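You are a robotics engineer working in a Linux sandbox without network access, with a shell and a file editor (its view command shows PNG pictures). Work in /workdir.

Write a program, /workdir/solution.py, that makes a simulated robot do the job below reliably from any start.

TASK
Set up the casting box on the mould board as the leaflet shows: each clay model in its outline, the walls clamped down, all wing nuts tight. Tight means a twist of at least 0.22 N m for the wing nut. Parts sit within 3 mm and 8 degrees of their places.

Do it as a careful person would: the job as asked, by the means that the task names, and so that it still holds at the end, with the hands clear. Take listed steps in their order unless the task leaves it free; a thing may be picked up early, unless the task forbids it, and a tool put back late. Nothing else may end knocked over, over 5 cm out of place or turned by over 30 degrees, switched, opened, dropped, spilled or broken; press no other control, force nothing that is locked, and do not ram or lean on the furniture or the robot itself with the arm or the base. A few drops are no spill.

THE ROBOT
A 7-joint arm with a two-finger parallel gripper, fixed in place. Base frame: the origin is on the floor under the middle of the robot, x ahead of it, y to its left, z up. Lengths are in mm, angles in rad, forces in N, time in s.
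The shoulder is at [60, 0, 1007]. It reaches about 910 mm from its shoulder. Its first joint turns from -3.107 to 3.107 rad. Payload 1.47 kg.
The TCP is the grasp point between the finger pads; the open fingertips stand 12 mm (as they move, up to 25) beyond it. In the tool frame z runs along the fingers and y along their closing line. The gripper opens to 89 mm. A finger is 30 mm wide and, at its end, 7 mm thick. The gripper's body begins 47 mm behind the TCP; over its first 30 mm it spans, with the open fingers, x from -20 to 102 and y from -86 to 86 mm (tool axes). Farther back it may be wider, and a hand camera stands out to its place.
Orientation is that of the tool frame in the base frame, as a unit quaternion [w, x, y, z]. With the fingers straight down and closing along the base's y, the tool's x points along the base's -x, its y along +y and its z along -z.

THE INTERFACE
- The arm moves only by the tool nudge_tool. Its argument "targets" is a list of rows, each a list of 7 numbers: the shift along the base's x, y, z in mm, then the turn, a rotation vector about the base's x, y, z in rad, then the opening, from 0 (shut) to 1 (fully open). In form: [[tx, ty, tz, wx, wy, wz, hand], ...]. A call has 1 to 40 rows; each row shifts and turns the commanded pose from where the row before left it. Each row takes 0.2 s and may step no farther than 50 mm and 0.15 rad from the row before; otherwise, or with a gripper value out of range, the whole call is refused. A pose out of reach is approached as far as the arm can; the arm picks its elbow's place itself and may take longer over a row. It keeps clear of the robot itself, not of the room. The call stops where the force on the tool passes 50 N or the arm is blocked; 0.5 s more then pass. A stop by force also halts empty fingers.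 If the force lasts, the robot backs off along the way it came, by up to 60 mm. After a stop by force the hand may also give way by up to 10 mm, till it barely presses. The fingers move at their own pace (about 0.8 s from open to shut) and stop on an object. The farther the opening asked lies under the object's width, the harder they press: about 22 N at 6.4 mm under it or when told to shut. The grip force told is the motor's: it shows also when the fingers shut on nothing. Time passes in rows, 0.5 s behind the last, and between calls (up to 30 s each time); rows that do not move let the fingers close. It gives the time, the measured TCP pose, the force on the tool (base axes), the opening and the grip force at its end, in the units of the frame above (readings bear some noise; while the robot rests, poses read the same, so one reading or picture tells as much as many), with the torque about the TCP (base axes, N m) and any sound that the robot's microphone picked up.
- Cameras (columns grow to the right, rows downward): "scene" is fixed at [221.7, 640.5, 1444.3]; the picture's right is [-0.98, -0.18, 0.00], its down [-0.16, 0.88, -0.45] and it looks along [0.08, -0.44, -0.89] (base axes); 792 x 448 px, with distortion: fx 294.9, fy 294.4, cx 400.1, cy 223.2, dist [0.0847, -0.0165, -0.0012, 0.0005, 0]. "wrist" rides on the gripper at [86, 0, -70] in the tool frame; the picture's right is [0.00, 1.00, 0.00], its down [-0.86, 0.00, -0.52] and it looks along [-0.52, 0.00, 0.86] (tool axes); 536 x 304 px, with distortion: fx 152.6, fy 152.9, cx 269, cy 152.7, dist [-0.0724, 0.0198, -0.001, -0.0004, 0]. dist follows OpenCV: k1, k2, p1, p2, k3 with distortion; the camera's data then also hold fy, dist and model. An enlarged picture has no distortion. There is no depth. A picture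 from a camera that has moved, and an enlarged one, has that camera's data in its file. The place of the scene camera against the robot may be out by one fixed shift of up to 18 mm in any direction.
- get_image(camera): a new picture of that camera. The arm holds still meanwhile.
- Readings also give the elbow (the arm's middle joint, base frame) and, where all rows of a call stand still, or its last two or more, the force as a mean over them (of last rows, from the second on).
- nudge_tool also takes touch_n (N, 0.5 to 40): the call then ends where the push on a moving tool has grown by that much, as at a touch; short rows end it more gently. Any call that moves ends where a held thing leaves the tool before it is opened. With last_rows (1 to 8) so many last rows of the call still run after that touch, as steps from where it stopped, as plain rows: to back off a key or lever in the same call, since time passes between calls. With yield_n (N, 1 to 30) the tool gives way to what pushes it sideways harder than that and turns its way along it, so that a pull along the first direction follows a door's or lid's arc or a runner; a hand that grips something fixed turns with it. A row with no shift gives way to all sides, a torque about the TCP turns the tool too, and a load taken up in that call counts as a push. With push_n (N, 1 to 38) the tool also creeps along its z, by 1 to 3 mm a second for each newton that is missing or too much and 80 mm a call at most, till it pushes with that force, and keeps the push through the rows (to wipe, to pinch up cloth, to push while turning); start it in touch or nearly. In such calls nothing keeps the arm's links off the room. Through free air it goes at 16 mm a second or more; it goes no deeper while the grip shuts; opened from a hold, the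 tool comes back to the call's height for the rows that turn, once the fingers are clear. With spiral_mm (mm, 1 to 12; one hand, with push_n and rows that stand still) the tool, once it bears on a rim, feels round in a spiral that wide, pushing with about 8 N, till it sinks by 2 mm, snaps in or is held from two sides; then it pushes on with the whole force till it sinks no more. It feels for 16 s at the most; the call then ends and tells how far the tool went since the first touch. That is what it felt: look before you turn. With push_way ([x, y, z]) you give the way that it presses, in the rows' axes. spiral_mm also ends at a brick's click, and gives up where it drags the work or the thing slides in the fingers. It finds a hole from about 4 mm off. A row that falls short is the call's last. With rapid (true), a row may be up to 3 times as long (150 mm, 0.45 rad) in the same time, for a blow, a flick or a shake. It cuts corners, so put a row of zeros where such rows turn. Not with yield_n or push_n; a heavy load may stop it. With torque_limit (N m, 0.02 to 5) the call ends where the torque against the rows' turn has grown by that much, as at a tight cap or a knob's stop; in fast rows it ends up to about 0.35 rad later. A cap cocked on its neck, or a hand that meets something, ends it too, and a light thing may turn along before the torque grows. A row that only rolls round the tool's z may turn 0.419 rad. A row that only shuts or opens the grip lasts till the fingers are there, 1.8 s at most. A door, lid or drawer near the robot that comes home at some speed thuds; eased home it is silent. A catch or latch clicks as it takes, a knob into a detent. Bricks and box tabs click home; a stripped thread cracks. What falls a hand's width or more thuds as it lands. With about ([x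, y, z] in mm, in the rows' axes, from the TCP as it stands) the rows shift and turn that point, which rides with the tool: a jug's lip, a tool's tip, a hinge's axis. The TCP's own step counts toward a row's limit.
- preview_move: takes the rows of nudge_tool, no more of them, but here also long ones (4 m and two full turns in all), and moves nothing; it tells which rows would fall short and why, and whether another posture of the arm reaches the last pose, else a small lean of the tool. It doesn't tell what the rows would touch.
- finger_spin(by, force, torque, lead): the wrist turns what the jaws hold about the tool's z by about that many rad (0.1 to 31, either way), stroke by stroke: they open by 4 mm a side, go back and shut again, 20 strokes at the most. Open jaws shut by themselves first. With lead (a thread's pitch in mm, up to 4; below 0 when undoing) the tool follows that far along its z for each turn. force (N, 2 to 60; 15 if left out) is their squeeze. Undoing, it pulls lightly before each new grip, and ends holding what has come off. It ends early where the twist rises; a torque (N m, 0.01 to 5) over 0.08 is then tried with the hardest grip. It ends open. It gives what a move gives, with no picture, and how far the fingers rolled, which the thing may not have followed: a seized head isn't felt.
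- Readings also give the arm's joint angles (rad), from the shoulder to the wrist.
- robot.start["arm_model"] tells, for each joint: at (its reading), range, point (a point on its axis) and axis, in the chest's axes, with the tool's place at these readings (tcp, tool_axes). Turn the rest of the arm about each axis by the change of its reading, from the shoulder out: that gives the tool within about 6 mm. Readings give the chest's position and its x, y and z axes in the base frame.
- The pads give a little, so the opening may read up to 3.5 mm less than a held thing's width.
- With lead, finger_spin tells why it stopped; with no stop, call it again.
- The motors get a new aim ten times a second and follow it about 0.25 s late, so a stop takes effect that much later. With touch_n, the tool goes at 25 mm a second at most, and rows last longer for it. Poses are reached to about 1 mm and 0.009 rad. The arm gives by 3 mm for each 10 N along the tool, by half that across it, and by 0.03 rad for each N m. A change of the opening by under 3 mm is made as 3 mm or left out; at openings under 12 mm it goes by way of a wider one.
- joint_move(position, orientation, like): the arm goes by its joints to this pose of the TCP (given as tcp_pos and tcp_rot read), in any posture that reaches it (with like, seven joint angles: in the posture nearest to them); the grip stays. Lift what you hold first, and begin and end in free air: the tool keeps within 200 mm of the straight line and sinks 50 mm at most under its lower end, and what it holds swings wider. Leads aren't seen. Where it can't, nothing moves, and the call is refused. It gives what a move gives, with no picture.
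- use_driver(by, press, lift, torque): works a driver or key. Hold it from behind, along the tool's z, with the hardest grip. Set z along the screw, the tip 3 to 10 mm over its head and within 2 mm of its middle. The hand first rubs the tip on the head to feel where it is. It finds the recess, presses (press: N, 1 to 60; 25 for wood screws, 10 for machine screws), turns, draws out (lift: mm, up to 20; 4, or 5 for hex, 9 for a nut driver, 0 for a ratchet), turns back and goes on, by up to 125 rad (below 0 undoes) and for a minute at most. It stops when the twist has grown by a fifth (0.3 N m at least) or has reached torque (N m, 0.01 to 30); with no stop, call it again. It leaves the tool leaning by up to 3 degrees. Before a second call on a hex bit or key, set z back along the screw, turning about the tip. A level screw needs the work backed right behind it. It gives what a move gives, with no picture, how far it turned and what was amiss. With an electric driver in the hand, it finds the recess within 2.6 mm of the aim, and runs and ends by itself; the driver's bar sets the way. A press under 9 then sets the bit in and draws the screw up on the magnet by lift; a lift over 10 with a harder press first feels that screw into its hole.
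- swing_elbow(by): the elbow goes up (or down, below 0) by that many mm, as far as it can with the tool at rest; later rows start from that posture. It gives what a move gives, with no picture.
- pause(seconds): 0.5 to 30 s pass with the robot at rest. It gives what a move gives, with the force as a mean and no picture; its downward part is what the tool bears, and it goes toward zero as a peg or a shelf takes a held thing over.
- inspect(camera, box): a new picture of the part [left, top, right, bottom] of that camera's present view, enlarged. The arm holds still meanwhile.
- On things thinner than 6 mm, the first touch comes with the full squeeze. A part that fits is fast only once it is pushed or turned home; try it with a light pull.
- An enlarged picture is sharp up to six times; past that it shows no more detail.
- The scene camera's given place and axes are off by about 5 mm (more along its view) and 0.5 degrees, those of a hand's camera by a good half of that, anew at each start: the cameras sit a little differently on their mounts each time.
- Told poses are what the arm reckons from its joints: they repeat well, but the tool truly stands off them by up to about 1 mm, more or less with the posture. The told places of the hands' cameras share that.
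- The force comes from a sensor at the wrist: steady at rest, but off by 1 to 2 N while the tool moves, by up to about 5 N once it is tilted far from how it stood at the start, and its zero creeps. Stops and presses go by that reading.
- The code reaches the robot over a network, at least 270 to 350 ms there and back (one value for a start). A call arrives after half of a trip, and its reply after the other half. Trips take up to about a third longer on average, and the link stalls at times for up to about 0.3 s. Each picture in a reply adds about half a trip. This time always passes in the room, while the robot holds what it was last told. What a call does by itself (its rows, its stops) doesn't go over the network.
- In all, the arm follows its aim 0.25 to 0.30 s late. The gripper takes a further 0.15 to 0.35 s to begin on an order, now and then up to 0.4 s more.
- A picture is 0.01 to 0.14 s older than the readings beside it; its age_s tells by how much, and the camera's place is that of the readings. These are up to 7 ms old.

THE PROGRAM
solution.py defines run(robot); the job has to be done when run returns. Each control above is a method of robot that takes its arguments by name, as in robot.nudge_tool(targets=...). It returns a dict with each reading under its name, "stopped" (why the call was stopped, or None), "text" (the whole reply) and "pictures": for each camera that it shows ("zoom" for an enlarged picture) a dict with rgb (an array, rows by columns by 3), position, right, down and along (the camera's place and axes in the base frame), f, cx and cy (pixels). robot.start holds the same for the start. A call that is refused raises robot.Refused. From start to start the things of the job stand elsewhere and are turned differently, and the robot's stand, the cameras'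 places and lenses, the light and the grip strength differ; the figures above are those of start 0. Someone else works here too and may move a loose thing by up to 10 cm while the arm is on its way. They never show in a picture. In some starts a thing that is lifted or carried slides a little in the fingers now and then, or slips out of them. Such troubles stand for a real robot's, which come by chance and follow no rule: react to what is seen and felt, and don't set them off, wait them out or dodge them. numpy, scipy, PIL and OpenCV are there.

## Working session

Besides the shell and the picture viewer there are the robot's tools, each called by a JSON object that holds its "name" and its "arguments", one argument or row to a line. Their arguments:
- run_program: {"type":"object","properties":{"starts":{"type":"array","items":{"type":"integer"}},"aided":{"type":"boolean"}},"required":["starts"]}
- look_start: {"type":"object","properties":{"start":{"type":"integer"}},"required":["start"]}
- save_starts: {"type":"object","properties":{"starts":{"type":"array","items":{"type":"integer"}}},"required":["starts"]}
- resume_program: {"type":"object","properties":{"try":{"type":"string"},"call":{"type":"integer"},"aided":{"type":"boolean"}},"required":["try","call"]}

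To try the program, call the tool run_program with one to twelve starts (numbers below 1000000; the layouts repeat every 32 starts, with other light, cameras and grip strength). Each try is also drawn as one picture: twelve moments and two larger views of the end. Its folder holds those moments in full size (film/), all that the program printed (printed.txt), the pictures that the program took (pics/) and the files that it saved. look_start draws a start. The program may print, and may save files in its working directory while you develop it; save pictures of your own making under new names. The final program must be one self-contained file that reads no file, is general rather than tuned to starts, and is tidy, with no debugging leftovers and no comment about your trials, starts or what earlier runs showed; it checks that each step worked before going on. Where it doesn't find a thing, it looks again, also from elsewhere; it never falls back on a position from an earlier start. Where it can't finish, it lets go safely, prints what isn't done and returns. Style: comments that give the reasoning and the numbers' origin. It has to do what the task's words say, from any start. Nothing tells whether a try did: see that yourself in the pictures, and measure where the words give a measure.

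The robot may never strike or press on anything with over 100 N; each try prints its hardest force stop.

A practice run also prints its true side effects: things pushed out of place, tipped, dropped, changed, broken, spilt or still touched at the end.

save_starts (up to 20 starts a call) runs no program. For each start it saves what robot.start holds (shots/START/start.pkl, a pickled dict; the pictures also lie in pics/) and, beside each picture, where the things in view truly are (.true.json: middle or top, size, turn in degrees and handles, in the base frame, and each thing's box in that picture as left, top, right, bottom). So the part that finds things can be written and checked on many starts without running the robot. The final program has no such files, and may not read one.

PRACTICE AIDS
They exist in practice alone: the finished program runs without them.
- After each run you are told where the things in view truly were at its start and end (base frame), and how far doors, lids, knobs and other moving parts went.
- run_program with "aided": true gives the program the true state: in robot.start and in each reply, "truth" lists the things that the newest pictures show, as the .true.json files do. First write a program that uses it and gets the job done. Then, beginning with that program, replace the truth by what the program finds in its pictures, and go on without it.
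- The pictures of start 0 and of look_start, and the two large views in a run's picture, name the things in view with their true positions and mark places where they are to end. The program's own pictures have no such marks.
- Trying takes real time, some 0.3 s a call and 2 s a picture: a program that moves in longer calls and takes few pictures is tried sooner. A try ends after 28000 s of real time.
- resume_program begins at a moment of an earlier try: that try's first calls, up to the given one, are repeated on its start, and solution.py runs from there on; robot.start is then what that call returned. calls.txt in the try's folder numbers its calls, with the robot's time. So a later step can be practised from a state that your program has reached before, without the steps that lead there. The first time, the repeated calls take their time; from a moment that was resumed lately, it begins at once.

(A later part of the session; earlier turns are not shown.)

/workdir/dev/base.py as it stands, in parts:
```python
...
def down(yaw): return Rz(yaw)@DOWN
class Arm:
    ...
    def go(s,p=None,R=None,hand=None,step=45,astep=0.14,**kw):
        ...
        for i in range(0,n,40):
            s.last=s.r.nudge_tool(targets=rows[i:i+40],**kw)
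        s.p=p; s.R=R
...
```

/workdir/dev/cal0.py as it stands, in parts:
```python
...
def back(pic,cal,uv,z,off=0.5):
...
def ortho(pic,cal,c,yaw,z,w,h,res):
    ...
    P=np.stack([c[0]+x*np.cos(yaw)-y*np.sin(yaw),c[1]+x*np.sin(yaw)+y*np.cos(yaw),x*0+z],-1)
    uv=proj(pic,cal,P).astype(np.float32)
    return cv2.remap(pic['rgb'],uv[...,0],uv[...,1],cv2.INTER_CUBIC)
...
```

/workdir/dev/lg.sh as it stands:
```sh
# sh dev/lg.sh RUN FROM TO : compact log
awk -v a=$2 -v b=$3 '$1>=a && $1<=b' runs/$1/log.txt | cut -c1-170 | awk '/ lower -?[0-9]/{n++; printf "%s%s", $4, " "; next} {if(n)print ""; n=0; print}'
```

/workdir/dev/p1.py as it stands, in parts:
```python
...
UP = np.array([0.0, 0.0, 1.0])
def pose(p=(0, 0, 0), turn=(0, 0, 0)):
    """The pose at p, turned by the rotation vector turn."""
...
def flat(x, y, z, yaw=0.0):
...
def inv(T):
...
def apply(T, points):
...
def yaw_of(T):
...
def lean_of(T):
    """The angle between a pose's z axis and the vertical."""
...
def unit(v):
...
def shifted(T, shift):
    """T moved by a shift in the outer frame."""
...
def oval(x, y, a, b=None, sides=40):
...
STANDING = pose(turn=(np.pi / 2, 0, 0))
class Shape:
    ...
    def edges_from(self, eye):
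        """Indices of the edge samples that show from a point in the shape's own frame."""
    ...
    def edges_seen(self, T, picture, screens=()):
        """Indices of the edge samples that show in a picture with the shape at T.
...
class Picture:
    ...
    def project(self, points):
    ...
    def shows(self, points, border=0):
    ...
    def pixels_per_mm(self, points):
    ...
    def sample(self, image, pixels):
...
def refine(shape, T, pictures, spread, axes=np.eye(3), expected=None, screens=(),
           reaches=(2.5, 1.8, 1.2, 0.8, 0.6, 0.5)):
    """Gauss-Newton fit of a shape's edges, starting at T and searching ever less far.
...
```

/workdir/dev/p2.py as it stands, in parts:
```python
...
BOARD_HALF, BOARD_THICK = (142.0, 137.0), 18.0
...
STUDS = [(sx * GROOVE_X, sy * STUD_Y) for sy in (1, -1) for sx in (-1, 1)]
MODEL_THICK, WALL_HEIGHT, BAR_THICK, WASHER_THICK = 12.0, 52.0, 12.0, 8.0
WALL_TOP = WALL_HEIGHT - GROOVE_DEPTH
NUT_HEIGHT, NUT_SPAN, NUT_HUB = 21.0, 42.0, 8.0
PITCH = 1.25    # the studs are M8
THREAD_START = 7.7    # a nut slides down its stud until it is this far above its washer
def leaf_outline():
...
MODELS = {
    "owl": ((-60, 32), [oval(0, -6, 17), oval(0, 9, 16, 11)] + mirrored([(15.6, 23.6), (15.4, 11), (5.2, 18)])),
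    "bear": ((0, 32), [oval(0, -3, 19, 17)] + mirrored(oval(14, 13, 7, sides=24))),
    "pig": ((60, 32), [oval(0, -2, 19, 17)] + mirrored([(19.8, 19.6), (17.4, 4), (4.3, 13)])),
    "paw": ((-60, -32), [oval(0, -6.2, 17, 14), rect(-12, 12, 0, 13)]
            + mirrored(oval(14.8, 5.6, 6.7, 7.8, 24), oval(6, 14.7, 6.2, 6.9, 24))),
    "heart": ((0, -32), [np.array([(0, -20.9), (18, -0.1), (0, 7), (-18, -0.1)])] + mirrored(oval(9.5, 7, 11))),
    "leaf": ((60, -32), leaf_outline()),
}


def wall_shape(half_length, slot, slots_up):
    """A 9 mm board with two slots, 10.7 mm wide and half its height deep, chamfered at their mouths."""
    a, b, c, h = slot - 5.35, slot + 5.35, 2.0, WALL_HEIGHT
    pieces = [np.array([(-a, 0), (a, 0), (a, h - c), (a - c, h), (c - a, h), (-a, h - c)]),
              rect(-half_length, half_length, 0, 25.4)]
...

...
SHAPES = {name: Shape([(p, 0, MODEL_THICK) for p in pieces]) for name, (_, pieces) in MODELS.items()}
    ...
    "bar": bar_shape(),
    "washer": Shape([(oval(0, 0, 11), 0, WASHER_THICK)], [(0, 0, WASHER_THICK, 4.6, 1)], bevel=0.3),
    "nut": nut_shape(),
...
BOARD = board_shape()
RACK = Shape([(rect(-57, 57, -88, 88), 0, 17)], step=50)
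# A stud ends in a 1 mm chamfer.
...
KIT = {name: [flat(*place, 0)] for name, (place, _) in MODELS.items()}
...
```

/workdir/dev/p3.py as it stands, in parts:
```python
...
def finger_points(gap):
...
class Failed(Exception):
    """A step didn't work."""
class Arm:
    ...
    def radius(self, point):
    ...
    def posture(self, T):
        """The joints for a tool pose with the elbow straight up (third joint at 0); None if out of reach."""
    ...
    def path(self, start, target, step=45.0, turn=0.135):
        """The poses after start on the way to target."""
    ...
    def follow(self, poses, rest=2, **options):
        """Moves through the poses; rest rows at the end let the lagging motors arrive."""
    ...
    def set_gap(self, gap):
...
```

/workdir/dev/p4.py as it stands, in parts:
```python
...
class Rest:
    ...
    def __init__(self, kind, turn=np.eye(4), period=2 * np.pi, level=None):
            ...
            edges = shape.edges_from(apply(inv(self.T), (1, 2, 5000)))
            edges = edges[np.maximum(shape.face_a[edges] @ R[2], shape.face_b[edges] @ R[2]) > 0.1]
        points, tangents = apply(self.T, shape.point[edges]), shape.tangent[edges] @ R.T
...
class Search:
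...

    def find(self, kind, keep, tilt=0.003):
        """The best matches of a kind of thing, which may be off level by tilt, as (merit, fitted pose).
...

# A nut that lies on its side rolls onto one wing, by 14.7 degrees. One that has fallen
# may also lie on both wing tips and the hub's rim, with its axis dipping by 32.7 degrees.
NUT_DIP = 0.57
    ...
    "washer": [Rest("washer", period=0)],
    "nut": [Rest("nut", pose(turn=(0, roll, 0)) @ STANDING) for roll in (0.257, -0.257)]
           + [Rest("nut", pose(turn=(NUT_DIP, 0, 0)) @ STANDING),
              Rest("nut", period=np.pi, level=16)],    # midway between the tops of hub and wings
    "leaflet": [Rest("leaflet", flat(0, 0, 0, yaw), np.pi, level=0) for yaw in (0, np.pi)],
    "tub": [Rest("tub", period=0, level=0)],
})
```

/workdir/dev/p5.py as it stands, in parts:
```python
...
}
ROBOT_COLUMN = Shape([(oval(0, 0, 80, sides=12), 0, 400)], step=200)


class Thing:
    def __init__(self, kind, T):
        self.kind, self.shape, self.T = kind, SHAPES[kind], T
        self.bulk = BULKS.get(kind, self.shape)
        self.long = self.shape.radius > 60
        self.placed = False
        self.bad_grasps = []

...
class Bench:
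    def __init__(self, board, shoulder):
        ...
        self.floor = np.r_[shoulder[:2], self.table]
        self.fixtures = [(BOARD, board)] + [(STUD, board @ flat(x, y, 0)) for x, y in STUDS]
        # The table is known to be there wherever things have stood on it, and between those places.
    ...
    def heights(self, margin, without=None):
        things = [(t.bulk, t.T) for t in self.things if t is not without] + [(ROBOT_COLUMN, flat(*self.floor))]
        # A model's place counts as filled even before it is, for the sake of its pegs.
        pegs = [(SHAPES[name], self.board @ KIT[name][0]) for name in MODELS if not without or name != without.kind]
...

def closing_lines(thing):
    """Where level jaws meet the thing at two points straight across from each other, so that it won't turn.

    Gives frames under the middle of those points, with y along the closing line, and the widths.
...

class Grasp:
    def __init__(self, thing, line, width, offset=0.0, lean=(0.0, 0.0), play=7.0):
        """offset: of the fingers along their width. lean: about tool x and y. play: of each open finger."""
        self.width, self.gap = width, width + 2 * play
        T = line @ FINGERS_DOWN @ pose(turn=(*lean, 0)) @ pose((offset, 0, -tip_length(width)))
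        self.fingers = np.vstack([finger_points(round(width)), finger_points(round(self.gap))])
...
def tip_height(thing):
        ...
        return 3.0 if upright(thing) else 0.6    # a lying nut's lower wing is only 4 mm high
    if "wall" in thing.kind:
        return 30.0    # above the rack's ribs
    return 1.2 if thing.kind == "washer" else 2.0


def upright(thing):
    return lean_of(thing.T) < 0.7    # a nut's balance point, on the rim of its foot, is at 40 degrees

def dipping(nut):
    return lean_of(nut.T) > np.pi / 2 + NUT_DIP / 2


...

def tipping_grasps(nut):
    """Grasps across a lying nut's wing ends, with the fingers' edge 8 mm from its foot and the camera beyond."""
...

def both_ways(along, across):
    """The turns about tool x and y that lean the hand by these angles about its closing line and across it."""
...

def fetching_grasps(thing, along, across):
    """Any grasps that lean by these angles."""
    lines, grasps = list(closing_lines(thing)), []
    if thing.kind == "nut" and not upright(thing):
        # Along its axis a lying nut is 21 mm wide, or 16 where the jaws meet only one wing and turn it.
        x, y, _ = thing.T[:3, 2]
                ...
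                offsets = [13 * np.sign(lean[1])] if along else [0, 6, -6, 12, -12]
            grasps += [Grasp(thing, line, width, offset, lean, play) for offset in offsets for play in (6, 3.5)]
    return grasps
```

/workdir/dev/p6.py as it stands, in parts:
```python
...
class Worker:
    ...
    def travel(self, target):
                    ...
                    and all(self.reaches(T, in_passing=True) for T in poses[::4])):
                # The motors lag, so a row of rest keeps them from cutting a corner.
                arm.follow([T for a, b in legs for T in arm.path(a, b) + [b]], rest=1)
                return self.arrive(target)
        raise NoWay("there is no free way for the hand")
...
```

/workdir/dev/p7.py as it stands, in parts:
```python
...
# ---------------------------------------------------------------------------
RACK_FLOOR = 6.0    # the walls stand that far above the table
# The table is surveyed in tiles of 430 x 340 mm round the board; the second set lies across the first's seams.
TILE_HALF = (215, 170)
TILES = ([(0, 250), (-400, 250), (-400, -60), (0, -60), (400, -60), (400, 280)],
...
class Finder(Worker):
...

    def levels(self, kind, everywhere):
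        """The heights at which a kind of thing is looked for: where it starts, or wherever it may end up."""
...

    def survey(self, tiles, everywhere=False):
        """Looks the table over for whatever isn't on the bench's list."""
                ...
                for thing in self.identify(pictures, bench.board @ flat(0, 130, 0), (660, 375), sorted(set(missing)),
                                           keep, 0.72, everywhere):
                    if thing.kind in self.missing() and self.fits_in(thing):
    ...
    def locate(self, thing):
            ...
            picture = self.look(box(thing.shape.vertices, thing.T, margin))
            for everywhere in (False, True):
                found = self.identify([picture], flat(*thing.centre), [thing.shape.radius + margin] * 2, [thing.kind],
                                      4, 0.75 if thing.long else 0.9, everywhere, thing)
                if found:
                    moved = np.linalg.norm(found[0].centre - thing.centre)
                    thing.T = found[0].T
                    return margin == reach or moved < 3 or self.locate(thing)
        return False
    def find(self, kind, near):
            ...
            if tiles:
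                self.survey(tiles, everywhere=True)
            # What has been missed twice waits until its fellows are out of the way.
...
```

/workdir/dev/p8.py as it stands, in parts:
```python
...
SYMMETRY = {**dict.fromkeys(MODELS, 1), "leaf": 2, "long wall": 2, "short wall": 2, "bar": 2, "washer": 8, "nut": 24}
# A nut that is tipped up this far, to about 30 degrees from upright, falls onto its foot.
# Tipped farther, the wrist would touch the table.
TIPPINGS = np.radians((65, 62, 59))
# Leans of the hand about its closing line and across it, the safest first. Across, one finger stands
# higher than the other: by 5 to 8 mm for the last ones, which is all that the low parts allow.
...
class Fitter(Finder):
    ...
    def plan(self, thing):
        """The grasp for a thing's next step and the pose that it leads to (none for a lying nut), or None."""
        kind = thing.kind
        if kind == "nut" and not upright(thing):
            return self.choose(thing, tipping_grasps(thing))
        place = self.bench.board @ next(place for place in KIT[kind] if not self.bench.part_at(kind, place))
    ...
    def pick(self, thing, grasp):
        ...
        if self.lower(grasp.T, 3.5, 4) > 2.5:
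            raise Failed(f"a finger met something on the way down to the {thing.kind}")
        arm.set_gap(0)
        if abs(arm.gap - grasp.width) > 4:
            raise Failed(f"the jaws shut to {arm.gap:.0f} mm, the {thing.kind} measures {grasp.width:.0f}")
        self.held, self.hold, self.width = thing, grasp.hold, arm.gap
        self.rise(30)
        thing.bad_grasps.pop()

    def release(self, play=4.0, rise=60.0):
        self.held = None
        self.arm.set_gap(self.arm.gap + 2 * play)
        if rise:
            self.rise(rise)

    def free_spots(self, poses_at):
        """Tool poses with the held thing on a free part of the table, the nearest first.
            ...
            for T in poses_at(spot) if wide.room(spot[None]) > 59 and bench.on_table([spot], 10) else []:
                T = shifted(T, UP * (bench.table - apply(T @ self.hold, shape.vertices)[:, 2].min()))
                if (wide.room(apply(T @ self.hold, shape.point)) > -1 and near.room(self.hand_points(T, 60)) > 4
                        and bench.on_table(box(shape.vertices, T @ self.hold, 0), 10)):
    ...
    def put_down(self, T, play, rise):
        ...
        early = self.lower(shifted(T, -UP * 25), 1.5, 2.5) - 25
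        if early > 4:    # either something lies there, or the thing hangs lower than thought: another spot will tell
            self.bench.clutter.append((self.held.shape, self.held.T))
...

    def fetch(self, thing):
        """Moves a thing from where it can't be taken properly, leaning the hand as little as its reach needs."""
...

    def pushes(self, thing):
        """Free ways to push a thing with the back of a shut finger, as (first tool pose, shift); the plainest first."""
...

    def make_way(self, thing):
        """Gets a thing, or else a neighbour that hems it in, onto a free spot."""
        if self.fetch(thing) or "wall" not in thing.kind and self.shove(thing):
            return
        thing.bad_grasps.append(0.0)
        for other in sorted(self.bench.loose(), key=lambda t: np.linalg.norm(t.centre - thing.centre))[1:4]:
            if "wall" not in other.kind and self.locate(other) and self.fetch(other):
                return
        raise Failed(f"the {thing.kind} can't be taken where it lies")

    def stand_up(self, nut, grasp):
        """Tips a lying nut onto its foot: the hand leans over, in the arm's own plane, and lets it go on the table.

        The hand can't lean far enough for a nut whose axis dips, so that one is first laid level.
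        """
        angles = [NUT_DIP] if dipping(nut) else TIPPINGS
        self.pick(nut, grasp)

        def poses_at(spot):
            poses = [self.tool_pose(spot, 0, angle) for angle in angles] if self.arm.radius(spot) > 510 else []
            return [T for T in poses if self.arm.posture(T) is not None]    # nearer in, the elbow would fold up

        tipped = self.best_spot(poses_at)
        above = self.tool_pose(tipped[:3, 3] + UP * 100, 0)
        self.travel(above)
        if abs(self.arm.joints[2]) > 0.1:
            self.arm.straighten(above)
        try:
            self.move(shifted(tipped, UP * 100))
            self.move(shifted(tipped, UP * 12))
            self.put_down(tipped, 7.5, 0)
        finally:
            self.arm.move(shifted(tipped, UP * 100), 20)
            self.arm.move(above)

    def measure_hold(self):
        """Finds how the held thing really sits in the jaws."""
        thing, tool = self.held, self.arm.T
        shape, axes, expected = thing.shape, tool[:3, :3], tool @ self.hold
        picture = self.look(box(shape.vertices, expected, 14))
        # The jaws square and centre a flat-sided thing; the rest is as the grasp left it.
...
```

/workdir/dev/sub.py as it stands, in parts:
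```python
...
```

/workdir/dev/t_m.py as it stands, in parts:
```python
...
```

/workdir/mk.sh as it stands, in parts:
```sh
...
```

```bash
cd /workdir && for r in runs/02[2-6]_*; do grep -h -B2 -A2 "slipped out" $r/log.txt 2>/dev/null | grep -v "^--" | grep -v FAILED | cut -c1-150 | sed "s|^|$(basename $r | sed s/_start/./) |" ; done | grep -E "wall|bar|bear|washer|nudge" | sed 's/nudge_tool//' | head -70
```

```text
022.2  476  967 locate bar True [427.6 620.9 746.4] moved 0.6 merit [1.11, 0.74] r 721
022.2  481  982   !  {} stopped in row 5: the held thing left the tool; the commanded pose is now the measured one [] gap 0.0 F [0.0, -1.2, 0.1]
022.2  486  993 locate bar True [429.  621.6 746.3] moved 1.5 merit [1.1, 0.76] r 723
022.2  491 1008 pick bar w 24.0 gap 24.4 play 6.0 polar [-1.49, 0.11, -0.08] J3 0.14
022.2  631 1366   !  {} stopped in row 10: the held thing left the tool; the commanded pose is now the measured one [] gap 24.4 F [-0.1, -1.2, 0.8
022.3  254  581 pick long wall w 8.7 gap 8.7 play 7.0 polar [-0.67, -0.0, 0.0] J3 0.13
022.3  255  583   !  {} stopped in row 6: the held thing left the tool; the commanded pose is now the measured one [] gap 0.0 F [-0.7, -0.1, -0.1]
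022.3  260  592 locate long wall True [562.5 169.4 772.5] moved 34.0 merit [1.18, 0.99] r 531
022.3  265  608 pick long wall w 8.6 gap 8.7 play 7.0 polar [-0.4, -0.0, 0.0] J3 0.11
022.3  388  841 locate long wall True [654.4  41.8 772. ] moved 6.1 merit [1.11, 0.87] r 596
022.3  393  856   !  {} stopped in row 5: the held thing left the tool; the commanded pose is now the measured one [] gap 0.0 F [-0.2, -0.2, -1.0]
022.3  398  865 locate long wall True [657.7  41.1 772. ] moved 6.7 merit [1.1, 0.9] r 599
022.3  403  879 pick long wall w 8.8 gap 8.7 play 7.0 polar [-0.66, -0.0, 0.0] J3 0.06
022.5  412  796 locate short wall True [276.5 257.2 772.1] moved 0.8 merit [1.18, 0.74] r 336
022.5  417  809   !  {} stopped in row 5: the held thing left the tool; the commanded pose is now the measured one [] gap 0.0 F [-0.2, -0.2, -0.6]
022.5  422  818 locate short wall True [276.5 257.4 772.1] moved 5.8 merit [1.19, 0.79] r 336
022.5  427  832 pick short wall w 8.6 gap 8.7 play 7.0 polar [-0.63, -0.0, 0.0] J3 -0.04
022.5  624 1297   !  {} stopped in row 11: the held thing left the tool; the commanded pose is now the measured one ['heard: thud'] gap 16.7 F [-0
022.6   50  141 locate bear True [ 620.8 -216.1  747. ] moved 0.2 merit [1.27, 0.66] r 601
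022.6   55  154   !  {} stopped in row 5: the held thing left the tool; the commanded pose is now the measured one [] gap 26.7 F [-0.1, 0.3, -0.3]
022.6   60  161 locate bear True [ 616.4 -219.3  747.1] moved 5.3 merit [1.29, 0.61] r 598
022.6   65  174 pick bear w 45.8 gap 45.2 play 7.0 polar [0.22, 0.0, 0.0] J3 -0.02
022.7  183  456 locate bar True [417.  608.2 746.2] moved 0.9 merit [1.12, 0.67] r 705
022.7  188  470   !  {} stopped in row 5: the held thing left the tool; the commanded pose is now the measured one [] gap 0.0 F [0.1, -0.5, -0.3]
022.7  193  480 locate bar True [417.1 608.6 746. ] moved 1.2 merit [1.12, 0.66] r 706
022.7  198  495 pick bar w 24.0 gap 24.0 play 7.0 polar [-1.2, -0.0, -0.0] J3 0.12
022.7  307  779   !  {} stopped in row 6: the held thing left the tool; the commanded pose is now the measured one ['heard: thud'] gap 0.0 F [0.0,
023.12  193  490 locate bar True [612.6 397.  746.7] moved 0.4 merit [1.11, 0.77] r 680
023.12  198  504   !  {} stopped in row 5: the held thing left the tool; the commanded pose is now the measured one [] gap 0.0 F [0.8, 0.2, -0.1]
023.12  203  513 locate bar True [613.6 397.5 746.8] moved 0.9 merit [1.09, 0.78] r 681
023.12  208  528 pick bar w 24.0 gap 24.1 play 7.0 polar [-0.84, -0.0, 0.0] J3 0.19
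023.13  132  329 locate long wall True [ 86.  591.3 771.7] moved 0.4 merit [0.94, 0.59] r 592
023.13  137  344   !  {} stopped in row 5: the held thing left the tool; the commanded pose is now the measured one [] gap 0.0 F [-0.3, 0.3, -0.1]
023.13  142  353 locate long wall True [ 85.2 591.8 771.7] moved 6.2 merit [1.01, 0.55] r 592
023.13  147  367 pick long wall w 9.0 gap 8.8 play 7.0 polar [-0.61, -0.0, -0.0] J3 0.25
023.13  369  938   !  {} stopped in row 5: the held thing left the tool; the commanded pose is now the measured one [] gap 0.0 F [-0.6, 0.3, 0.1]
023.3  376  993   !  {} stopped in row 8: the held thing left the tool; the commanded pose is now the measured one ['heard: thud'] gap 0.0 F [0.0,
023.3  455 1217   !  {} stopped in row 5: the held thing left the tool; the commanded pose is now the measured one [] gap 12.0 F [0.4, 0.2, -2.0]
023.5  446 1130   !  {} stopped in row 11: the held thing left the tool; the commanded pose is now the measured one ['heard: thud'] gap 17.9 F [-0
023.5  539 1390   !  {} stopped in row 6: the held thing left the tool; the commanded pose is now the measured one ['heard: thud'] gap 4.2 F [-0.4
026.13  479 1266   !  {} stopped in row 18: the held thing left the tool; the commanded pose is now the measured one ['heard: thud'] gap 29.0 F [-0
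026.14  543 1454   !  {} stopped in row 5: the held thing left the tool; the commanded pose is now the measured one [] gap 0.0 F [-1.0, -1.1, -0.1]
026.15  308  786   !  {} stopped in row 6: the held thing left the tool; the commanded pose is now the measured one ['heard: thud'] gap 0.0 F [-0.9
026.15  502 1357   !  {} stopped in row 4: the held thing left the tool; the commanded pose is now the measured one [] gap 0.0 F [-0.5, -0.6, -1.1]
026.16  231  570 pick washer w 21.9 gap 22.1 play 7.0 polar [0.08, -0.0, 0.0] J3 -0.07
026.16  232  572   !  {} stopped in row 8: the held thing left the tool; the commanded pose is now the measured one ['heard: thud'] gap 0.0 F [0.7,
026.16  241  585 locate washer True [652.  164.2 744.3] moved 0.6 merit [1.28, 0.69] r 614
026.16  241  585 locate washer True [652.  164.2 744.3] moved 77.0 merit [1.28, 0.69] r 614
026.19  465 1187   !  {} stopped in row 5: the held thing left the tool; the commanded pose is now the measured one [] gap 0.0 F [0.4, -1.0, -0.9]
026.19  565 1468   !  {} stopped in row 11: the held thing left the tool; the commanded pose is now the measured one ['heard: thud'] gap 0.0 F [0.1
026.5   55  149 pick bear w 46.2 gap 45.6 play 7.0 polar [0.41, 0.0, 0.0] J3 -0.23
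026.5   56  151   !  {} stopped in row 7: the held thing left the tool; the commanded pose is now the measured one [] gap 15.6 F [-0.1, -0.5, 0.2]
026.5   72  178 locate bear True [ 285.4 -342.8  746.5] moved 0.6 merit [1.28, 0.71] r 410
026.5   72  178 locate bear True [ 285.4 -342.8  746.5] moved 81.0 merit [1.28, 0.71] r 410
026.5  500 1208   !  {} stopped in row 5: the held thing left the tool; the commanded pose is now the measured one [] gap 0.0 F [-0.6, -0.7, -0.3]
```

```bash
cd /workdir && for r in runs/027_*; do echo $r $(ls $r) $(ls $r/pics 2>/dev/null | wc -l); done; python3 dev/t_m.py 027_start34 270 302; sh dev/lg.sh 027_start34 262 302 | head -30
```

```text
runs/027_start32 calls.txt film.png log.txt printed.txt solution.py 0
runs/027_start33 calls.txt film.png log.txt printed.txt solution.py 0
runs/027_start34 calls.txt film.png log.txt printed.txt solution.py trace.pkl 0
runs/027_start35 calls.txt film.png log.txt printed.txt solution.py 0
runs/027_start36 calls.txt film.png log.txt printed.txt solution.py 0
runs/027_start37 calls.txt film.png log.txt printed.txt solution.py 0
runs/027_start38 calls.txt film.png log.txt printed.txt solution.py 0
runs/027_start39 calls.txt film.png log.txt printed.txt solution.py 0
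5
 265  564 pick leaf w 25.6 gap 25.6 play 7.0 polar [1.2, 0.0, 0.0] J3 -0.12
 267  570 CHAOS drop leaf row 11 at [ 59.8 -32.4  49.2]
 268  572   FAILED the leaf slipped out of the fingers
 272  577 locate leaf True [438.2 282.3 764. ] moved 1.9 merit [1.19, 1.1] r 472
 275  583   lower(pick) 11.6
 275  583   FAILED a finger met something on the way down to the leaf
 279  589 locate leaf True [439.5 283.2 764.3] moved 1.3 merit [1.2, 0.87] r 474
 282  596   lower(pick) 14.3
 282  596   FAILED a finger met something on the way down to the leaf
 286  602 locate leaf True [439.4 283.3 764.2] moved 0.5 merit [1.15, 0.99] r 474
 290  614   FAILED the jaws shut to 19 mm, the leaf measures 46
 294  622 locate leaf True [438.2 282.2 763.8] moved 1.6 merit [1.2, 1.19] r 472
 297  628   lower(pick) 12.2
 297  628   FAILED a finger met something on the way down to the leaf
 297  628 CHAOS LOST leaf a finger met something on the way down to the leaf
```

View /tmp/m.png

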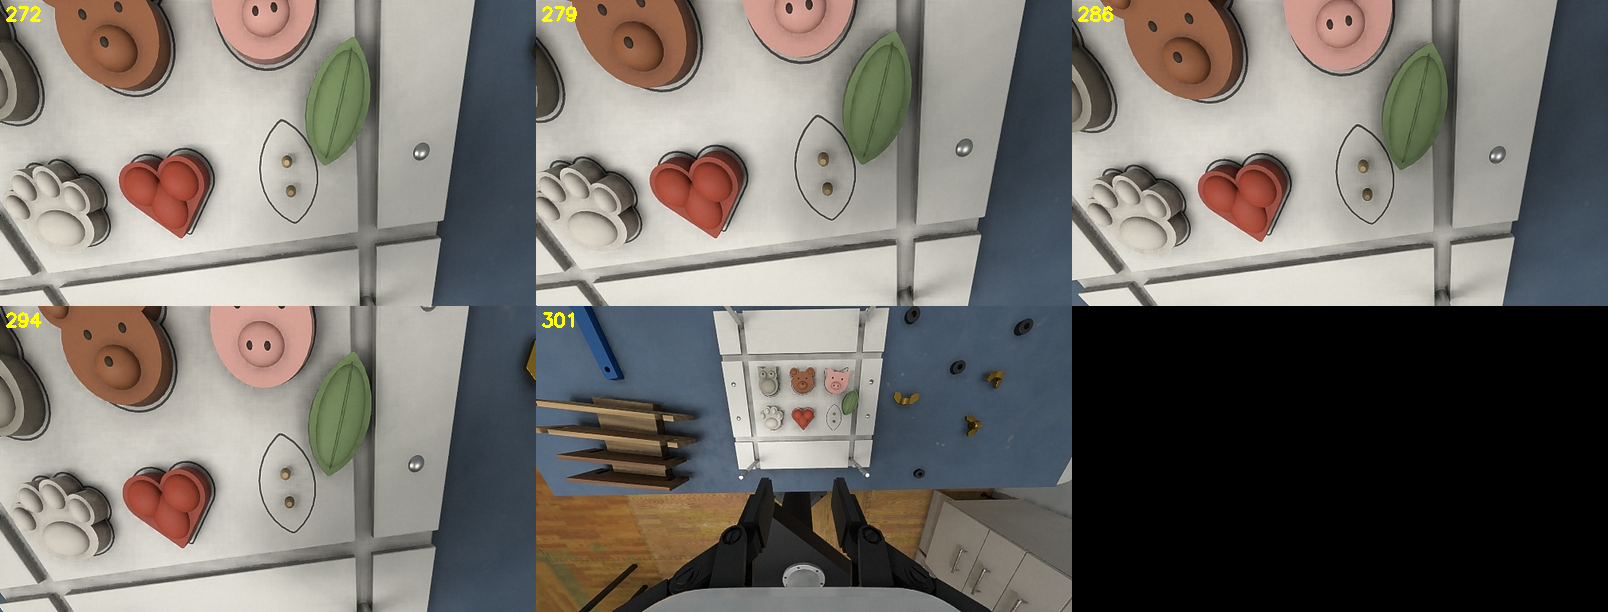

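```bash
cd /workdir && python3 - <<'E'
import json,glob
f=sorted(glob.glob('shots/0/pics/*scene*.true.json'))[0]
d=json.load(open(f))
print(d.keys())
for t in d['things']: print({k:v for k,v in t.items() if k!='box'})
E
cat > dev/t_peg.py <<'E'
from tr import *
PG={'owl':[(0,10),(0,-10)],'bear':[(9,-2),(-9,-2)],'pig':[(7,6),(-7,-7)],'paw':[(-7,5),(7,-8)],'heart':[(7,3),(-7,3)],'leaf':[(0,7),(0,-7)]}
def ratio(p,T,name,z):
    ring=np.c_[oval(0,0,1,sides=12),np.zeros(12)]
    out=[]
    for x,y in PG[name]:
        a,b=[np.median(p.sample(p.tone,p.project(apply(T,(x,y,z)+r*ring))[None])[0].mean(1)) for r in (1.2,5)]
        out.append(a/b)
    return max(out)
for run in ('017_start0','021_start5','021_start6','022_start3','027_start34'):
    tr=load(run);st=tr['states']['survey'];B=st['B'];emp=[];full=[]
    keys=[k for k in tr['states'] if k!='survey']
    for s in tr['shots']:
        if s['kind']: continue
        p=pic_of(s,st['c'])
        prev=[k for k in keys if k<=s['call']]
        placed={k for k,T,pl in tr['states'][prev[-1]]['things'] if pl} if prev else set()
        for n in MODELS:
            T=B@KIT[n][0]
            if p.shows(apply(T,SHAPES[n].vertices),2).all() and not ('long wall' in placed):
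                (full if n in placed else emp).append((ratio(p,T,n,4),n,s['call'],p.pixels_per_mm(T[:3,3])))
    print(run,'empty',len(emp),[(round(a,2),b,c,round(d,1)) for a,b,c,d in sorted(emp)[-4:]],'med',np.median([e[0] for e in emp]))
    print('   full',len(full),[(round(a,2),b,c) for a,b,c,d in sorted(full)[:4]])
    up=[]
    for s in tr['shots']:
        p=pic_of(s,st['c'])
        prev=[k for k in keys if k<=s['call']]
        placed={k for k,T,pl in tr['states'][prev[-1]]['things'] if pl} if prev else set()
        for k,T,_ in st['things']:
            if k in MODELS and k not in placed and not s['kind'] and p.shows(apply(T,SHAPES[k].vertices),2).all():
                up.append((ratio(p,T@pose((0,0,12),(0,np.pi,0)),k,0),k,s['call']))
    print('   upright',len(up),[(round(a,2),b,c) for a,b,c in sorted(up)[:4]])
E
cd dev && cd .. && python3 dev/t_peg.py | sed 's/np.float32//g;s/np.float64//g'
```

```text
dict_keys(['time_s', 'things'])
{'name': 'owl model', 'centre': [584.0, 12.0, 749.0], 'size': [34.0, 46.0, 18.0], 'yaw': 142.0, 'tilt': 0, 'foot_top_z': [740.0, 758.0]}
{'name': 'bear model', 'centre': [745.0, -110.0, 749.0], 'size': [42.0, 40.0, 18.0], 'yaw': -47.0, 'tilt': 0, 'foot_top_z': [740.0, 758.0]}
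{'name': 'pig model', 'centre': [723.0, -30.0, 748.0], 'size': [39.0, 38.0, 17.0], 'yaw': -159.0, 'tilt': 0, 'foot_top_z': [740.0, 757.0]}
{'name': 'paw model', 'centre': [540.0, 106.0, 748.0], 'size': [42.0, 42.0, 17.0], 'yaw': 149.0, 'tilt': 0, 'foot_top_z': [740.0, 757.0]}
{'name': 'heart model', 'centre': [720.0, 152.0, 748.0], 'size': [41.0, 38.0, 17.0], 'yaw': 90.0, 'tilt': 0, 'foot_top_z': [740.0, 757.0]}
{'name': 'leaf model', 'centre': [812.0, 155.0, 748.0], 'size': [25.0, 46.0, 16.0], 'yaw': 11.0, 'tilt': 0, 'foot_top_z': [740.0, 756.0]}
{'name': 'long mould wall', 'centre': [217.0, 506.0, 772.0], 'size': [248.0, 9.0, 52.0], 'yaw': -22.0, 'tilt': 0, 'foot_top_z': [746.0, 798.0]}
{'name': 'short mould wall', 'centre': [183.0, 421.0, 772.0], 'size': [192.0, 9.0, 52.0], 'yaw': -22.0, 'tilt': 0, 'foot_top_z': [746.0, 798.0]}
{'name': 'clamp bar', 'centre': [394.0, 695.0, 746.0], 'size': [266.0, 24.0, 12.0], 'yaw': -40.0, 'tilt': 0, 'foot_top_z': [740.0, 752.0]}
{'name': 'long mould wall', 'centre': [234.0, 549.0, 772.0], 'size': [248.0, 9.0, 52.0], 'yaw': -22.0, 'tilt': 0, 'foot_top_z': [746.0, 798.0]}
{'name': 'short mould wall', 'centre': [200.0, 464.0, 772.0], 'size': [192.0, 9.0, 52.0], 'yaw': -22.0, 'tilt': 0, 'foot_top_z': [746.0, 798.0]}
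{'name': 'clamp bar', 'centre': [328.0, 671.0, 746.0], 'size': [266.0, 24.0, 12.0], 'yaw': -42.0, 'tilt': 0, 'foot_top_z': [740.0, 752.0]}
{'name': 'thick washer', 'centre': [601.0, 162.0, 744.0], 'size': [22.0, 22.0, 8.0], 'yaw': -74.0, 'tilt': 0, 'foot_top_z': [740.0, 748.0]}
{'name': 'thick washer', 'centre': [631.0, -85.0, 744.0], 'size': [22.0, 22.0, 8.0], 'yaw': 66.0, 'tilt': 0, 'foot_top_z': [740.0, 748.0]}
{'name': 'thick washer', 'centre': [663.0, 25.0, 744.0], 'size': [22.0, 22.0, 8.0], 'yaw': -113.0, 'tilt': 0, 'foot_top_z': [740.0, 748.0]}
{'name': 'thick washer', 'centre': [816.0, 2.0, 744.0], 'size': [22.0, 22.0, 8.0], 'yaw': -112.0, 'tilt': 0, 'foot_top_z': [740.0, 748.0]}
017_start0 empty 61 [((0.89), 'bear', 17, (1.2)), ((0.9), 'pig', 28, (0.9)), ((0.9), 'leaf', 5, (1.0)), ((1.1), 'heart', 61, (2.5))] med 0.83597434
   full 8 [((0.99), 'leaf', 128), ((1.01), 'owl', 47), ((1.01), 'bear', 61), ((1.01), 'pig', 75)]
   upright 21 [((0.97), 'heart', 33), ((0.98), 'pig', 63), ((0.98), 'heart', 31), ((0.98), 'pig', 49)]
021_start5 empty 58 [((0.9), 'owl', 27, (0.6)), ((0.91), 'paw', 27, (0.6)), ((0.91), 'pig', 32, (0.6)), ((0.92), 'bear', 27, (0.6))] med 0.8427825
   full 19 [((0.96), 'paw', 147), ((0.97), 'paw', 91), ((0.98), 'leaf', 121), ((1.0), 'pig', 77)]
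   upright 19 [((0.97), 'pig', 32), ((0.97), 'heart', 50), ((0.97), 'heart', 34), ((0.98), 'leaf', 108)]
021_start6 empty 76 [((0.91), 'pig', 49, (0.7)), ((0.92), 'pig', 7, (1.4)), ((0.93), 'bear', 27, (0.6)), ((1.01), 'leaf', 122, (2.6))] med 0.85345876
   full 30 [((0.97), 'leaf', 136), ((0.99), 'paw', 179), ((0.99), 'paw', 165), ((1.0), 'bear', 179)]
   upright 34 [((0.93), 'pig', 82), ((0.94), 'pig', 38), ((0.97), 'pig', 31), ((0.99), 'owl', 53)]
022_start3 empty 46 [((0.89), 'pig', 13, (1.1)), ((0.89), 'pig', 5, (1.1)), ((0.93), 'pig', 7, (1.3)), ((0.99), 'leaf', 82, (2.6))] med 0.8411164
   full 17 [((0.96), 'paw', 97), ((0.98), 'leaf', 137), ((0.99), 'heart', 260), ((1.0), 'bear', 140)]
   upright 16 [((0.97), 'pig', 29), ((0.97), 'leaf', 113), ((0.98), 'leaf', 29), ((1.0), 'leaf', 17)]
027_start34 empty 105 [((0.89), 'pig', 7, (1.3)), ((0.9), 'pig', 28, (1.0)), ((1.0), 'leaf', 140, (2.6)), ((1.03), 'leaf', 258, (2.6))] med 0.81691325
   full 27 [((0.97), 'owl', 156), ((0.97), 'owl', 126), ((0.98), 'owl', 120), ((1.0), 'pig', 140)]
   upright 45 [((0.94), 'pig', 33), ((0.94), 'leaf', 118), ((0.95), 'leaf', 78), ((0.97), 'leaf', 260)]
```

```bash
cd /workdir && cat > /tmp/e.py <<'E'
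import sys; sys.path.insert(0,'dev')
from sub import sub
sub('p2',
'''MODEL_THICK, WALL_HEIGHT, BAR_THICK, WASHER_THICK = 12.0, 52.0, 12.0, 8.0
''','''MODEL_THICK, WALL_HEIGHT, BAR_THICK, WASHER_THICK = 12.0, 52.0, 12.0, 8.0
RELIEF = 5.0    # snouts, eyes and pads stand 4 to 6 mm proud of a model's face
SLOT, TAB = 10.7, 18.65    # the widths of a wall's slots, and of the tabs between them and its ends
''',
'''    "leaf": ((60, -32), leaf_outline()),
}
''','''    "leaf": ((60, -32), leaf_outline()),
}
# Two pegs in each outline go into two holes in the model's back.
PEG_PLACES = {"owl": ((0, 10), (0, -10)), "bear": ((9, -2), (-9, -2)), "pig": ((7, 6), (-7, -7)),
              "paw": ((-7, 5), (7, -8)), "heart": ((7, 3), (-7, 3)), "leaf": ((0, 7), (0, -7))}
''',
'''    """A 9 mm board with two slots, 10.7 mm wide and half its height deep, chamfered at their mouths."""
    a, b, c, h = slot - 5.35, slot + 5.35, 2.0, WALL_HEIGHT
''','''    """A 9 mm board with two slots, half its height deep and chamfered at their mouths."""
    a, b, c, h = slot - SLOT / 2, slot + SLOT / 2, 2.0, WALL_HEIGHT
''',
'''[(0, 0, WASHER_THICK, 4.6, 1)], bevel=0.3),''','''[(0, 0, WASHER_THICK, 4.6, 1), (0, 0, 0, 4.6, -1)],
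                    bevel=0.3),''',
'''RACK = Shape(''','''PEGS = Shape([(oval(*np.add(place, peg), 2.6, sides=8), 0, 7)
              for name, (place, _) in MODELS.items() for peg in PEG_PLACES[name]], step=7)
RACK = Shape(''')

sub('p4',
'''shape.face_b[edges] @ R[2]) > 0.1]''','''shape.face_b[edges] @ R[2]) > 0.05]''',
('''    def find(self, kind, keep''','''# A nut that lies on its side'''),
'''    def find(self, kind, rests, keep, tilt):
        """The best matches of a kind of thing, which may be off its rests by tilt, as (merit, pose, picture).

        The merit adds half the match's score to the fit's support: the true thing gets 0.8 to 1.3.
        """
        shape, fits = SHAPES[kind], []
        for rest in rests:
            for score, T in self.matches(rest, keep):
                picture = max(self.pictures, key=lambda p: len(shape.edges_seen(T, p, self.known)) ** 2
                              * p.pixels_per_mm(T[:3, 3]))
                fit = refine(shape, T, [picture], (5, 5, 0.3 + 20 * tilt, tilt, tilt, 0.2), screens=self.known,
                             reaches=(3.5, 2.5, 1.8, 1.2, 0.8, 0.6))
                # A thing of which less than half is in view can't be told from a look-alike.
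                in_view = min(1, 2 * fit.count / len(shape.edges_from(apply(inv(fit.T), picture.eye))))
                fits.append((fit.support * in_view + score / 2, fit.T, picture))
        return fits


def peg_tone(picture, name, T):
    """How bright the brighter of a model's peg places is against its surroundings, with the model's frame at T."""
    ring = np.c_[oval(0, 0, 1, sides=12), np.zeros(12)]

    def tone(place, radius):
        pixels = picture.project(apply(T, (*place, 0) + radius * ring))
        return np.median(picture.sample(picture.tone, pixels[None]).mean(2))

    return max(tone(place, 1.2) / tone(place, 5) for place in PEG_PLACES[name])


''',
'''    "nut": [Rest("nut", pose(turn=(0, roll, 0)) @ STANDING) for roll in (0.257, -0.257)]
           + [Rest("nut", pose(turn=(NUT_DIP, 0, 0)) @ STANDING),
              Rest("nut", period=np.pi, level=16)],    # midway between the tops of hub and wings
''','''    "nut": [Rest("nut", pose(turn=(0, roll, 0)) @ STANDING) for roll in (0.257, -0.257)]
           + [Rest("nut", period=np.pi, level=16),    # midway between the tops of hub and wings
              Rest("nut", pose(turn=(NUT_DIP, 0, 0)) @ STANDING)],
''',
'''    "tub": [Rest("tub", period=0, level=0)],
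})
''','''    "tub": [Rest("tub", period=0, level=0)],
})
# Further ways in which a part may lie after a fall.
FALLEN = {"long wall": [Rest("long wall", STANDING)], "short wall": [Rest("short wall", STANDING)],
          "washer": [Rest("washer", STANDING, np.pi, level=16)]}
''')

sub('p5',
'''        self.fixtures = [(BOARD, board)] + [''','''        self.fixtures = [(BOARD, board), (PEGS, board)] + [''',
('''        # A model's place counts as filled''','''

def closing_lines'''),'''        return Heights(self.fixtures + self.rack + self.clutter + things, self.floor, margin)
''',
('''def closing_lines''','''class Grasp'''),
'''def closing_lines(thing, square=True):
    """Where level jaws meet the thing; if square, only at two points straight across, so that it won't turn.

    Gives frames under the middle of those points, with y along the closing line, and the widths.
    """
    points = apply(thing.T, thing.shape.point)
    for turn in np.radians(np.arange(0, 360, 5 if square else 15)):
        frame = flat(*thing.centre[:2], thing.foot, yaw_of(thing.T) + turn)
        x, y, _ = apply(inv(frame), points).T
        a, b = np.meshgrid(x[y > y.max() - 0.25], x[y < y.min() + 0.25])
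        # Of the pairs that face each other within 5 degrees, the one nearest the thing's middle.
        middles = (a + b)[np.abs(a - b) < 0.09 * np.ptp(y)] / 2 if square else np.zeros(1)
        if len(middles) and np.ptp(y) < (55 if thing.long else 50):
            yield frame @ flat(middles[np.abs(middles).argmin()], (y.max() + y.min()) / 2, 0), np.ptp(y)


''',
'''    if "wall" in thing.kind:
        return 30.0    # above the rack's ribs
    return 1.2 if thing.kind == "washer" else 2.0
''','''    if "wall" in thing.kind:
        return 30.0 if upright(thing) else 1.2    # above the rack's ribs
    if thing.kind in MODELS and not upright(thing):
        return 2.0 - RELIEF if face_down(thing) else 7.0
    return 1.2 if thing.kind == "washer" else 2.0
''',
'''def dipping(nut):
    return lean_of(nut.T) > np.pi / 2 + NUT_DIP / 2
''','''def dipping(thing):
    return thing.kind == "nut" and lean_of(thing.T) > np.pi / 2 + NUT_DIP / 2


def face_down(thing):
    return thing.kind in MODELS and lean_of(thing.T) > 0.75 * np.pi
''',
('''def tipping_grasps''','''def both_ways'''),
'''def tipping_grasps(thing):
    """Grasps from which a lying thing is tipped up about the closing line, the camera's side rising.

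    What needs a full quarter turn is taken with the hand leaning the other way, and so with a finger's corner.
    """
    if face_down(thing):
        return [Grasp(thing, line, width, 2, (0, HEAD_START), play)
                for line, width in closing_lines(thing) for play in (7, 4)]
    x, y, _ = thing.T[:3, 2]

    def line(along, up):
        return flat(*apply(thing.T, (along, 0, up))[:2], thing.foot, np.arctan2(-y, -x))

    if thing.kind == "nut":    # by the wing ends, with the fingers' edge 8 mm from its foot
        return [Grasp(thing, line(0, 15.5), NUT_SPAN - 0.5, 10 if dipping(thing) else 8.5, play=play)
                for play in (7, 4)]
    if "wall" in thing.kind:    # by a tab, with one finger in the slot and 2 mm from the slot's end
        tab, up = thing.shape.vertices[:, 0].max() - TAB / 2, 28.0 if thing.kind == "long wall" else 6.5
        return [Grasp(thing, line(end * tab, up), TAB, 0, (0, HEAD_START), (SLOT - 7) / 2) for end in (1, -1)]
    # What stands on its rim is taken across its breadth, with the fingers' edge.
    middle = flat(*thing.centre[:2], thing.foot, np.arctan2(-y, -x))
    across = apply(inv(middle) @ thing.T, thing.shape.vertices)[:, 1]
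    middle = middle @ flat(0, (across.max() + across.min()) / 2, 0)
    return [Grasp(thing, middle @ flat(0, 0, 0, half), np.ptp(across), 11, play=play)
            for half in ((0, np.pi) if thing.kind == "washer" else (0,)) for play in (7, 4)]


''',
'''ROBOT_COLUMN = Shape([(oval(0, 0, 80, sides=12), 0, 400)], step=200)
''','''ROBOT_COLUMN = Shape([(oval(0, 0, 80, sides=12), 0, 400)], step=200)
# A part that is tipped up this far, to about 30 degrees from upright, falls onto its foot.
# Tipped farther, the wrist would touch the table.
TIPPINGS = np.radians((65, 62, 59))
HEAD_START = TIPPINGS[1] - np.pi / 2    # the lean about tool y that makes a quarter turn of it
''',
('''def fetching_grasps''','''    if thing.kind == "nut" and not upright(thing):
        # Along'''),
'''def fetching_grasps(thing, along, across):
    """Any square grasps that lean by these angles."""
    lines, grasps = list(closing_lines(thing)), []
''',
'''for offset in offsets for play in (6, 3.5)]
    return grasps
''','''for offset in offsets for play in (6, 3.5)]
    return grasps


def rough_grasps(thing, along, across):
    """Grasps from any side and at any depth, for what lies hemmed in or askew: it turns as the jaws shut."""
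    depths = np.arange(0, thing.centre[2] - thing.foot - tip_height(thing) + 2, 3.0)
    grasps = [Grasp(thing, shifted(line, UP * up), width, offset, lean, 5)
              for line, width in closing_lines(thing, thing.long) for up in depths
              for lean in both_ways(along, across) for offset in ([11 * np.sign(lean[1])] if along else (0, 9, -9))]
    for grasp in grasps:
        grasp.least = 3.0
        grasp.cost += grasp.T[2, 3] / 3
    return grasps
''',
'''        self.width, self.gap = width, width + 2 * play
''','''        self.width, self.gap, self.least = width, width + 2 * play, width - 4
''')

sub('p6',
'''                # The motors lag, so a row of rest keeps them from cutting a corner.
                arm.follow([T for a, b in legs for T in arm.path(a, b) + [b]], rest=1)
''','''                # A part is carried at half speed, so that it isn't flung if it slips. The motors
                # lag, so a row of rest keeps them from cutting a corner.
                step = 22 if self.held else 45
                arm.follow([T for a, b in legs for T in arm.path(a, b, step) + [b]], rest=1)
''')

sub('p7',
('''    def levels(self''','''    def survey('''),
'''    def levels(self, kind, effort):
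        """The heights at which a kind of thing is looked for, each with how far off level it may lie.

        With effort 0 that is where it starts, with 1 wherever it may lie flat, with 2 also askew on other things.
        """
        table, board = self.bench.table, self.bench.board[2, 3]
        levels = [(table + RACK_FLOOR, 0.003)] * ("wall" in kind) + [(table, 0.003)]
        if effort > 0 and kind in KIT:
            levels += [(z, 0.05) for z in {board, board + KIT[kind][0][2, 3] + THREAD_START * (kind == "nut")}]
        if effort > 1 and kind in KIT:
            levels += [(z, ASKEW) for z in (table + 7, board + 3, board + 13)]
        return levels

    def identify(self, pictures, frame, half, kinds, keep, least, effort, without=None):
        """Things of these kinds that the pictures show beside the known ones, the clearest first."""
        bench, heights, found = self.bench, self.bench.heights(1, without), []
        for level, tilt in self.levels(kinds[0], effort):
            search = Search(pictures, shifted(frame, UP * (level - frame[2, 3])), half, bench.screens(without))
            for kind in kinds:
                rests = RESTS[kind] + FALLEN.get(kind, []) * (effort > 0)
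                for merit, T, picture in search.find(kind, rests, keep, tilt):
                    thing = Thing(kind, T)
                    thing.askew = tilt == ASKEW
                    on_board = (np.abs(apply(inv(bench.board), thing.centre)[:2]) < BOARD_HALF).all()
                    buried = on_board and thing.centre[2] < bench.board[2, 3]
                    floating = heights.room(apply(T, thing.shape.point)) > 5 + 20 * tilt
                    # The tub's outline is so plain that a part of it is enough.
                    if merit > (0.6 if kind == "tub" else least) and not buried and not floating:
                        if kind not in MODELS or self.vet_model(thing, picture):
                            found.append((merit - 0.1 * thing.askew, thing))
        return [thing for _, thing in sorted(found, key=lambda f: -f[0])]

    def vet_model(self, model, picture):
        """Says whether a match is a model and no empty outline; if its holes show, it is taken to lie face down.

        Pegs and holes are darker than their surroundings by a tenth or more.
        """
        for name in MODELS:
            place = self.bench.board @ KIT[name][0] @ flat(0, 0, 4)
            sight = unit(apply(model.T, (0, 0, MODEL_THICK)) - picture.eye)
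            if (np.linalg.norm(np.cross(sight, place[:3, 3] - picture.eye)) < 8
                    and peg_tone(picture, name, place) < 0.94):
                return False
        over = model.T @ pose((0, 0, MODEL_THICK), (0, np.pi, 0))
        if peg_tone(picture, model.kind, over) < 0.9:
            sight = picture.eye - over[:3, 3]
            model.T = shifted(over, sight * RELIEF / sight[2] * (not model.askew))
        return True

''',
'''    def survey(self, tiles, everywhere=False):''','''    def survey(self, tiles, effort=0):''',
'''keep, 0.72, everywhere):''','''keep, 0.72, effort):''',
'''            for everywhere in (False, True):
                found = self.identify([picture], flat(*thing.centre), [thing.shape.radius + margin] * 2, [thing.kind],
                                      4, 0.75 if thing.long else 0.9, everywhere, thing)
                if found:
                    moved = np.linalg.norm(found[0].centre - thing.centre)
                    thing.T = found[0].T
''','''            for effort in range(3):
                found = self.identify([picture], flat(*thing.centre), [thing.shape.radius + margin] * 2, [thing.kind],
                                      4 + 3 * (effort == 1), 0.75 if thing.long else 0.9, effort, thing)
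                if found:
                    moved = np.linalg.norm(found[0].centre - thing.centre)
                    thing.T, thing.askew = found[0].T, found[0].askew
''',
'''self.survey(tiles, everywhere=True)''','''self.survey(tiles, effort=1)''',
'''RACK_FLOOR = 6.0    # the walls stand that far above the table
''','''RACK_FLOOR = 6.0    # the walls stand that far above the table
ASKEW = 0.3    # about the tilt of a small part that lies with one side on another
''')
sub('p5','''        self.placed = False
''','''        self.placed = self.askew = False
''')

sub('p8',
('''# A nut that is tipped up this far''','''# Leans of the hand'''),'',
'''        """The grasp for a thing's next step and the pose that it leads to (none for a lying nut), or None."""
        kind = thing.kind
        if kind == "nut" and not upright(thing):
''','''        """The grasp for a thing's next step and the pose that it leads to (none for a lying thing), or None."""
        kind = thing.kind
        if thing.askew:
            return None
        if not upright(thing):
''',
'''            raise Failed(f"a finger met something on the way down to the {thing.kind}")
        arm.set_gap(0)
        if abs(arm.gap - grasp.width) > 4:
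            raise Failed(f"the jaws shut to {arm.gap:.0f} mm, the {thing.kind} measures {grasp.width:.0f}")
        self.held, self.hold, self.width = thing, grasp.hold, arm.gap
        self.rise(30)
        thing.bad_grasps.pop()
''','''            raise Failed(f"a finger met something on the way down to the {thing.kind}")
        self.lift(thing, grasp)
        thing.bad_grasps.pop()

    def lift(self, thing, grasp):
        arm = self.arm
        arm.set_gap(0)
        if not grasp.least < arm.gap < grasp.width + 4:
            raise Failed(f"the jaws shut to {arm.gap:.0f} mm, the {thing.kind} measures {grasp.width:.0f}")
        self.held, self.hold, self.width, thing.askew = thing, grasp.hold, arm.gap, False
        self.rise(30)
''',
'''    def free_spots(self, poses_at):''','''    def grounded(self, T):
        """The tool pose T, raised or lowered until the held thing or a finger touches the table."""
        points = np.vstack([apply(self.hold, self.held.shape.vertices), finger_points(round(self.width))])
        return shifted(T, UP * (self.bench.table - apply(T, points)[:, 2].min()))

    def free_spots(self, poses_at):''',
'''                T = shifted(T, UP * (bench.table - apply(T @ self.hold, shape.vertices)[:, 2].min()))
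''','''                T = self.grounded(T)
''',
'''        if early > 4:    # either''','''        if early > RELIEF + 2:    # either''',
('''    def fetch(self, thing):''','''    def pushes('''),
'''    def fetch(self, thing, grasps=fetching_grasps):
        """Moves a thing from where it can't be taken properly, leaning the hand as little as its reach needs."""
        for along, across in LEANS:
            if across and "wall" in thing.kind and upright(thing):    # it would be tilted, and topple when let go
                break
            best = self.choose(thing, grasps(thing, along, across))
            if best:
                self.pick(thing, best[0])
                self.set_aside()
                return True
        return False

''',
('''    def make_way(self, thing):''','''    def measure_hold('''),
'''    def make_way(self, thing):
        """Gets a thing, or else a neighbour that hems it in, onto a free spot."""
        if not thing.askew and (self.fetch(thing) or "wall" not in thing.kind and self.shove(thing)):
            return
        if self.fetch(thing, rough_grasps):
            return
        thing.bad_grasps.append(0.0)
        for other in sorted(self.bench.loose(), key=lambda t: np.linalg.norm(t.centre - thing.centre))[1:4]:
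            apart = np.linalg.norm(apply(other.T, other.shape.point) - thing.centre, axis=1).min()
            if apart < thing.shape.radius + 40 and "wall" not in other.kind and self.locate(other) and self.fetch(other):
                return
        raise Failed(f"the {thing.kind} can't be taken where it lies")

    def stand_up(self, thing, grasp):
        """Tips a lying thing onto its foot: the hand leans over, in the arm's own plane, and lets it go on the table.

        The hand can't lean far enough for a nut whose axis dips, so that one is first laid level. A model that
        lies face down is first stood on its rim, where the jaws keep it from rolling while they take it anew.
        """
        angles = [NUT_DIP] if dipping(thing) else TIPPINGS[1:2] if thing.long else TIPPINGS
        twice = face_down(thing)
        self.pick(thing, grasp)

        def poses_at(spot):
            poses = [self.tool_pose(spot, 0, angle) for angle in angles] if self.arm.radius(spot) > 510 else []
            return [T for T in poses if self.arm.posture(T) is not None]    # nearer in, the elbow would fold up

        tipped = self.best_spot(poses_at)
        above = self.tool_pose(tipped[:3, 3] + UP * 100, 0)
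        self.travel(above)
        if abs(self.arm.joints[2]) > 0.1:
            self.arm.straighten(above)
        try:
            self.move(shifted(tipped, UP * 100))
            self.move(shifted(tipped, UP * 12))
            if twice:
                self.put_down(tipped, 2, 5)
                grasp = tipping_grasps(thing)[0]
                self.move(grasp.T)
                self.lift(thing, grasp)
                tipped = self.grounded(tipped)
                self.move(shifted(tipped, UP * 20))
            self.put_down(tipped, min(7.5, (grasp.gap - grasp.width) / 2) if thing.long else 7.5, 0)
            if thing.long:    # a finger has to come out of the slot the way it went in
                tipped = self.arm.aim @ pose(-UP * 20)
                self.move(tipped, 5)
        finally:
            self.arm.move(shifted(tipped, UP * 100), 20)
            self.arm.move(above)

''')
E
python3 /tmp/e.py && grep -n "everywhere" dev/p?.py; sh mk.sh dbg
```

```text
(no output)
```

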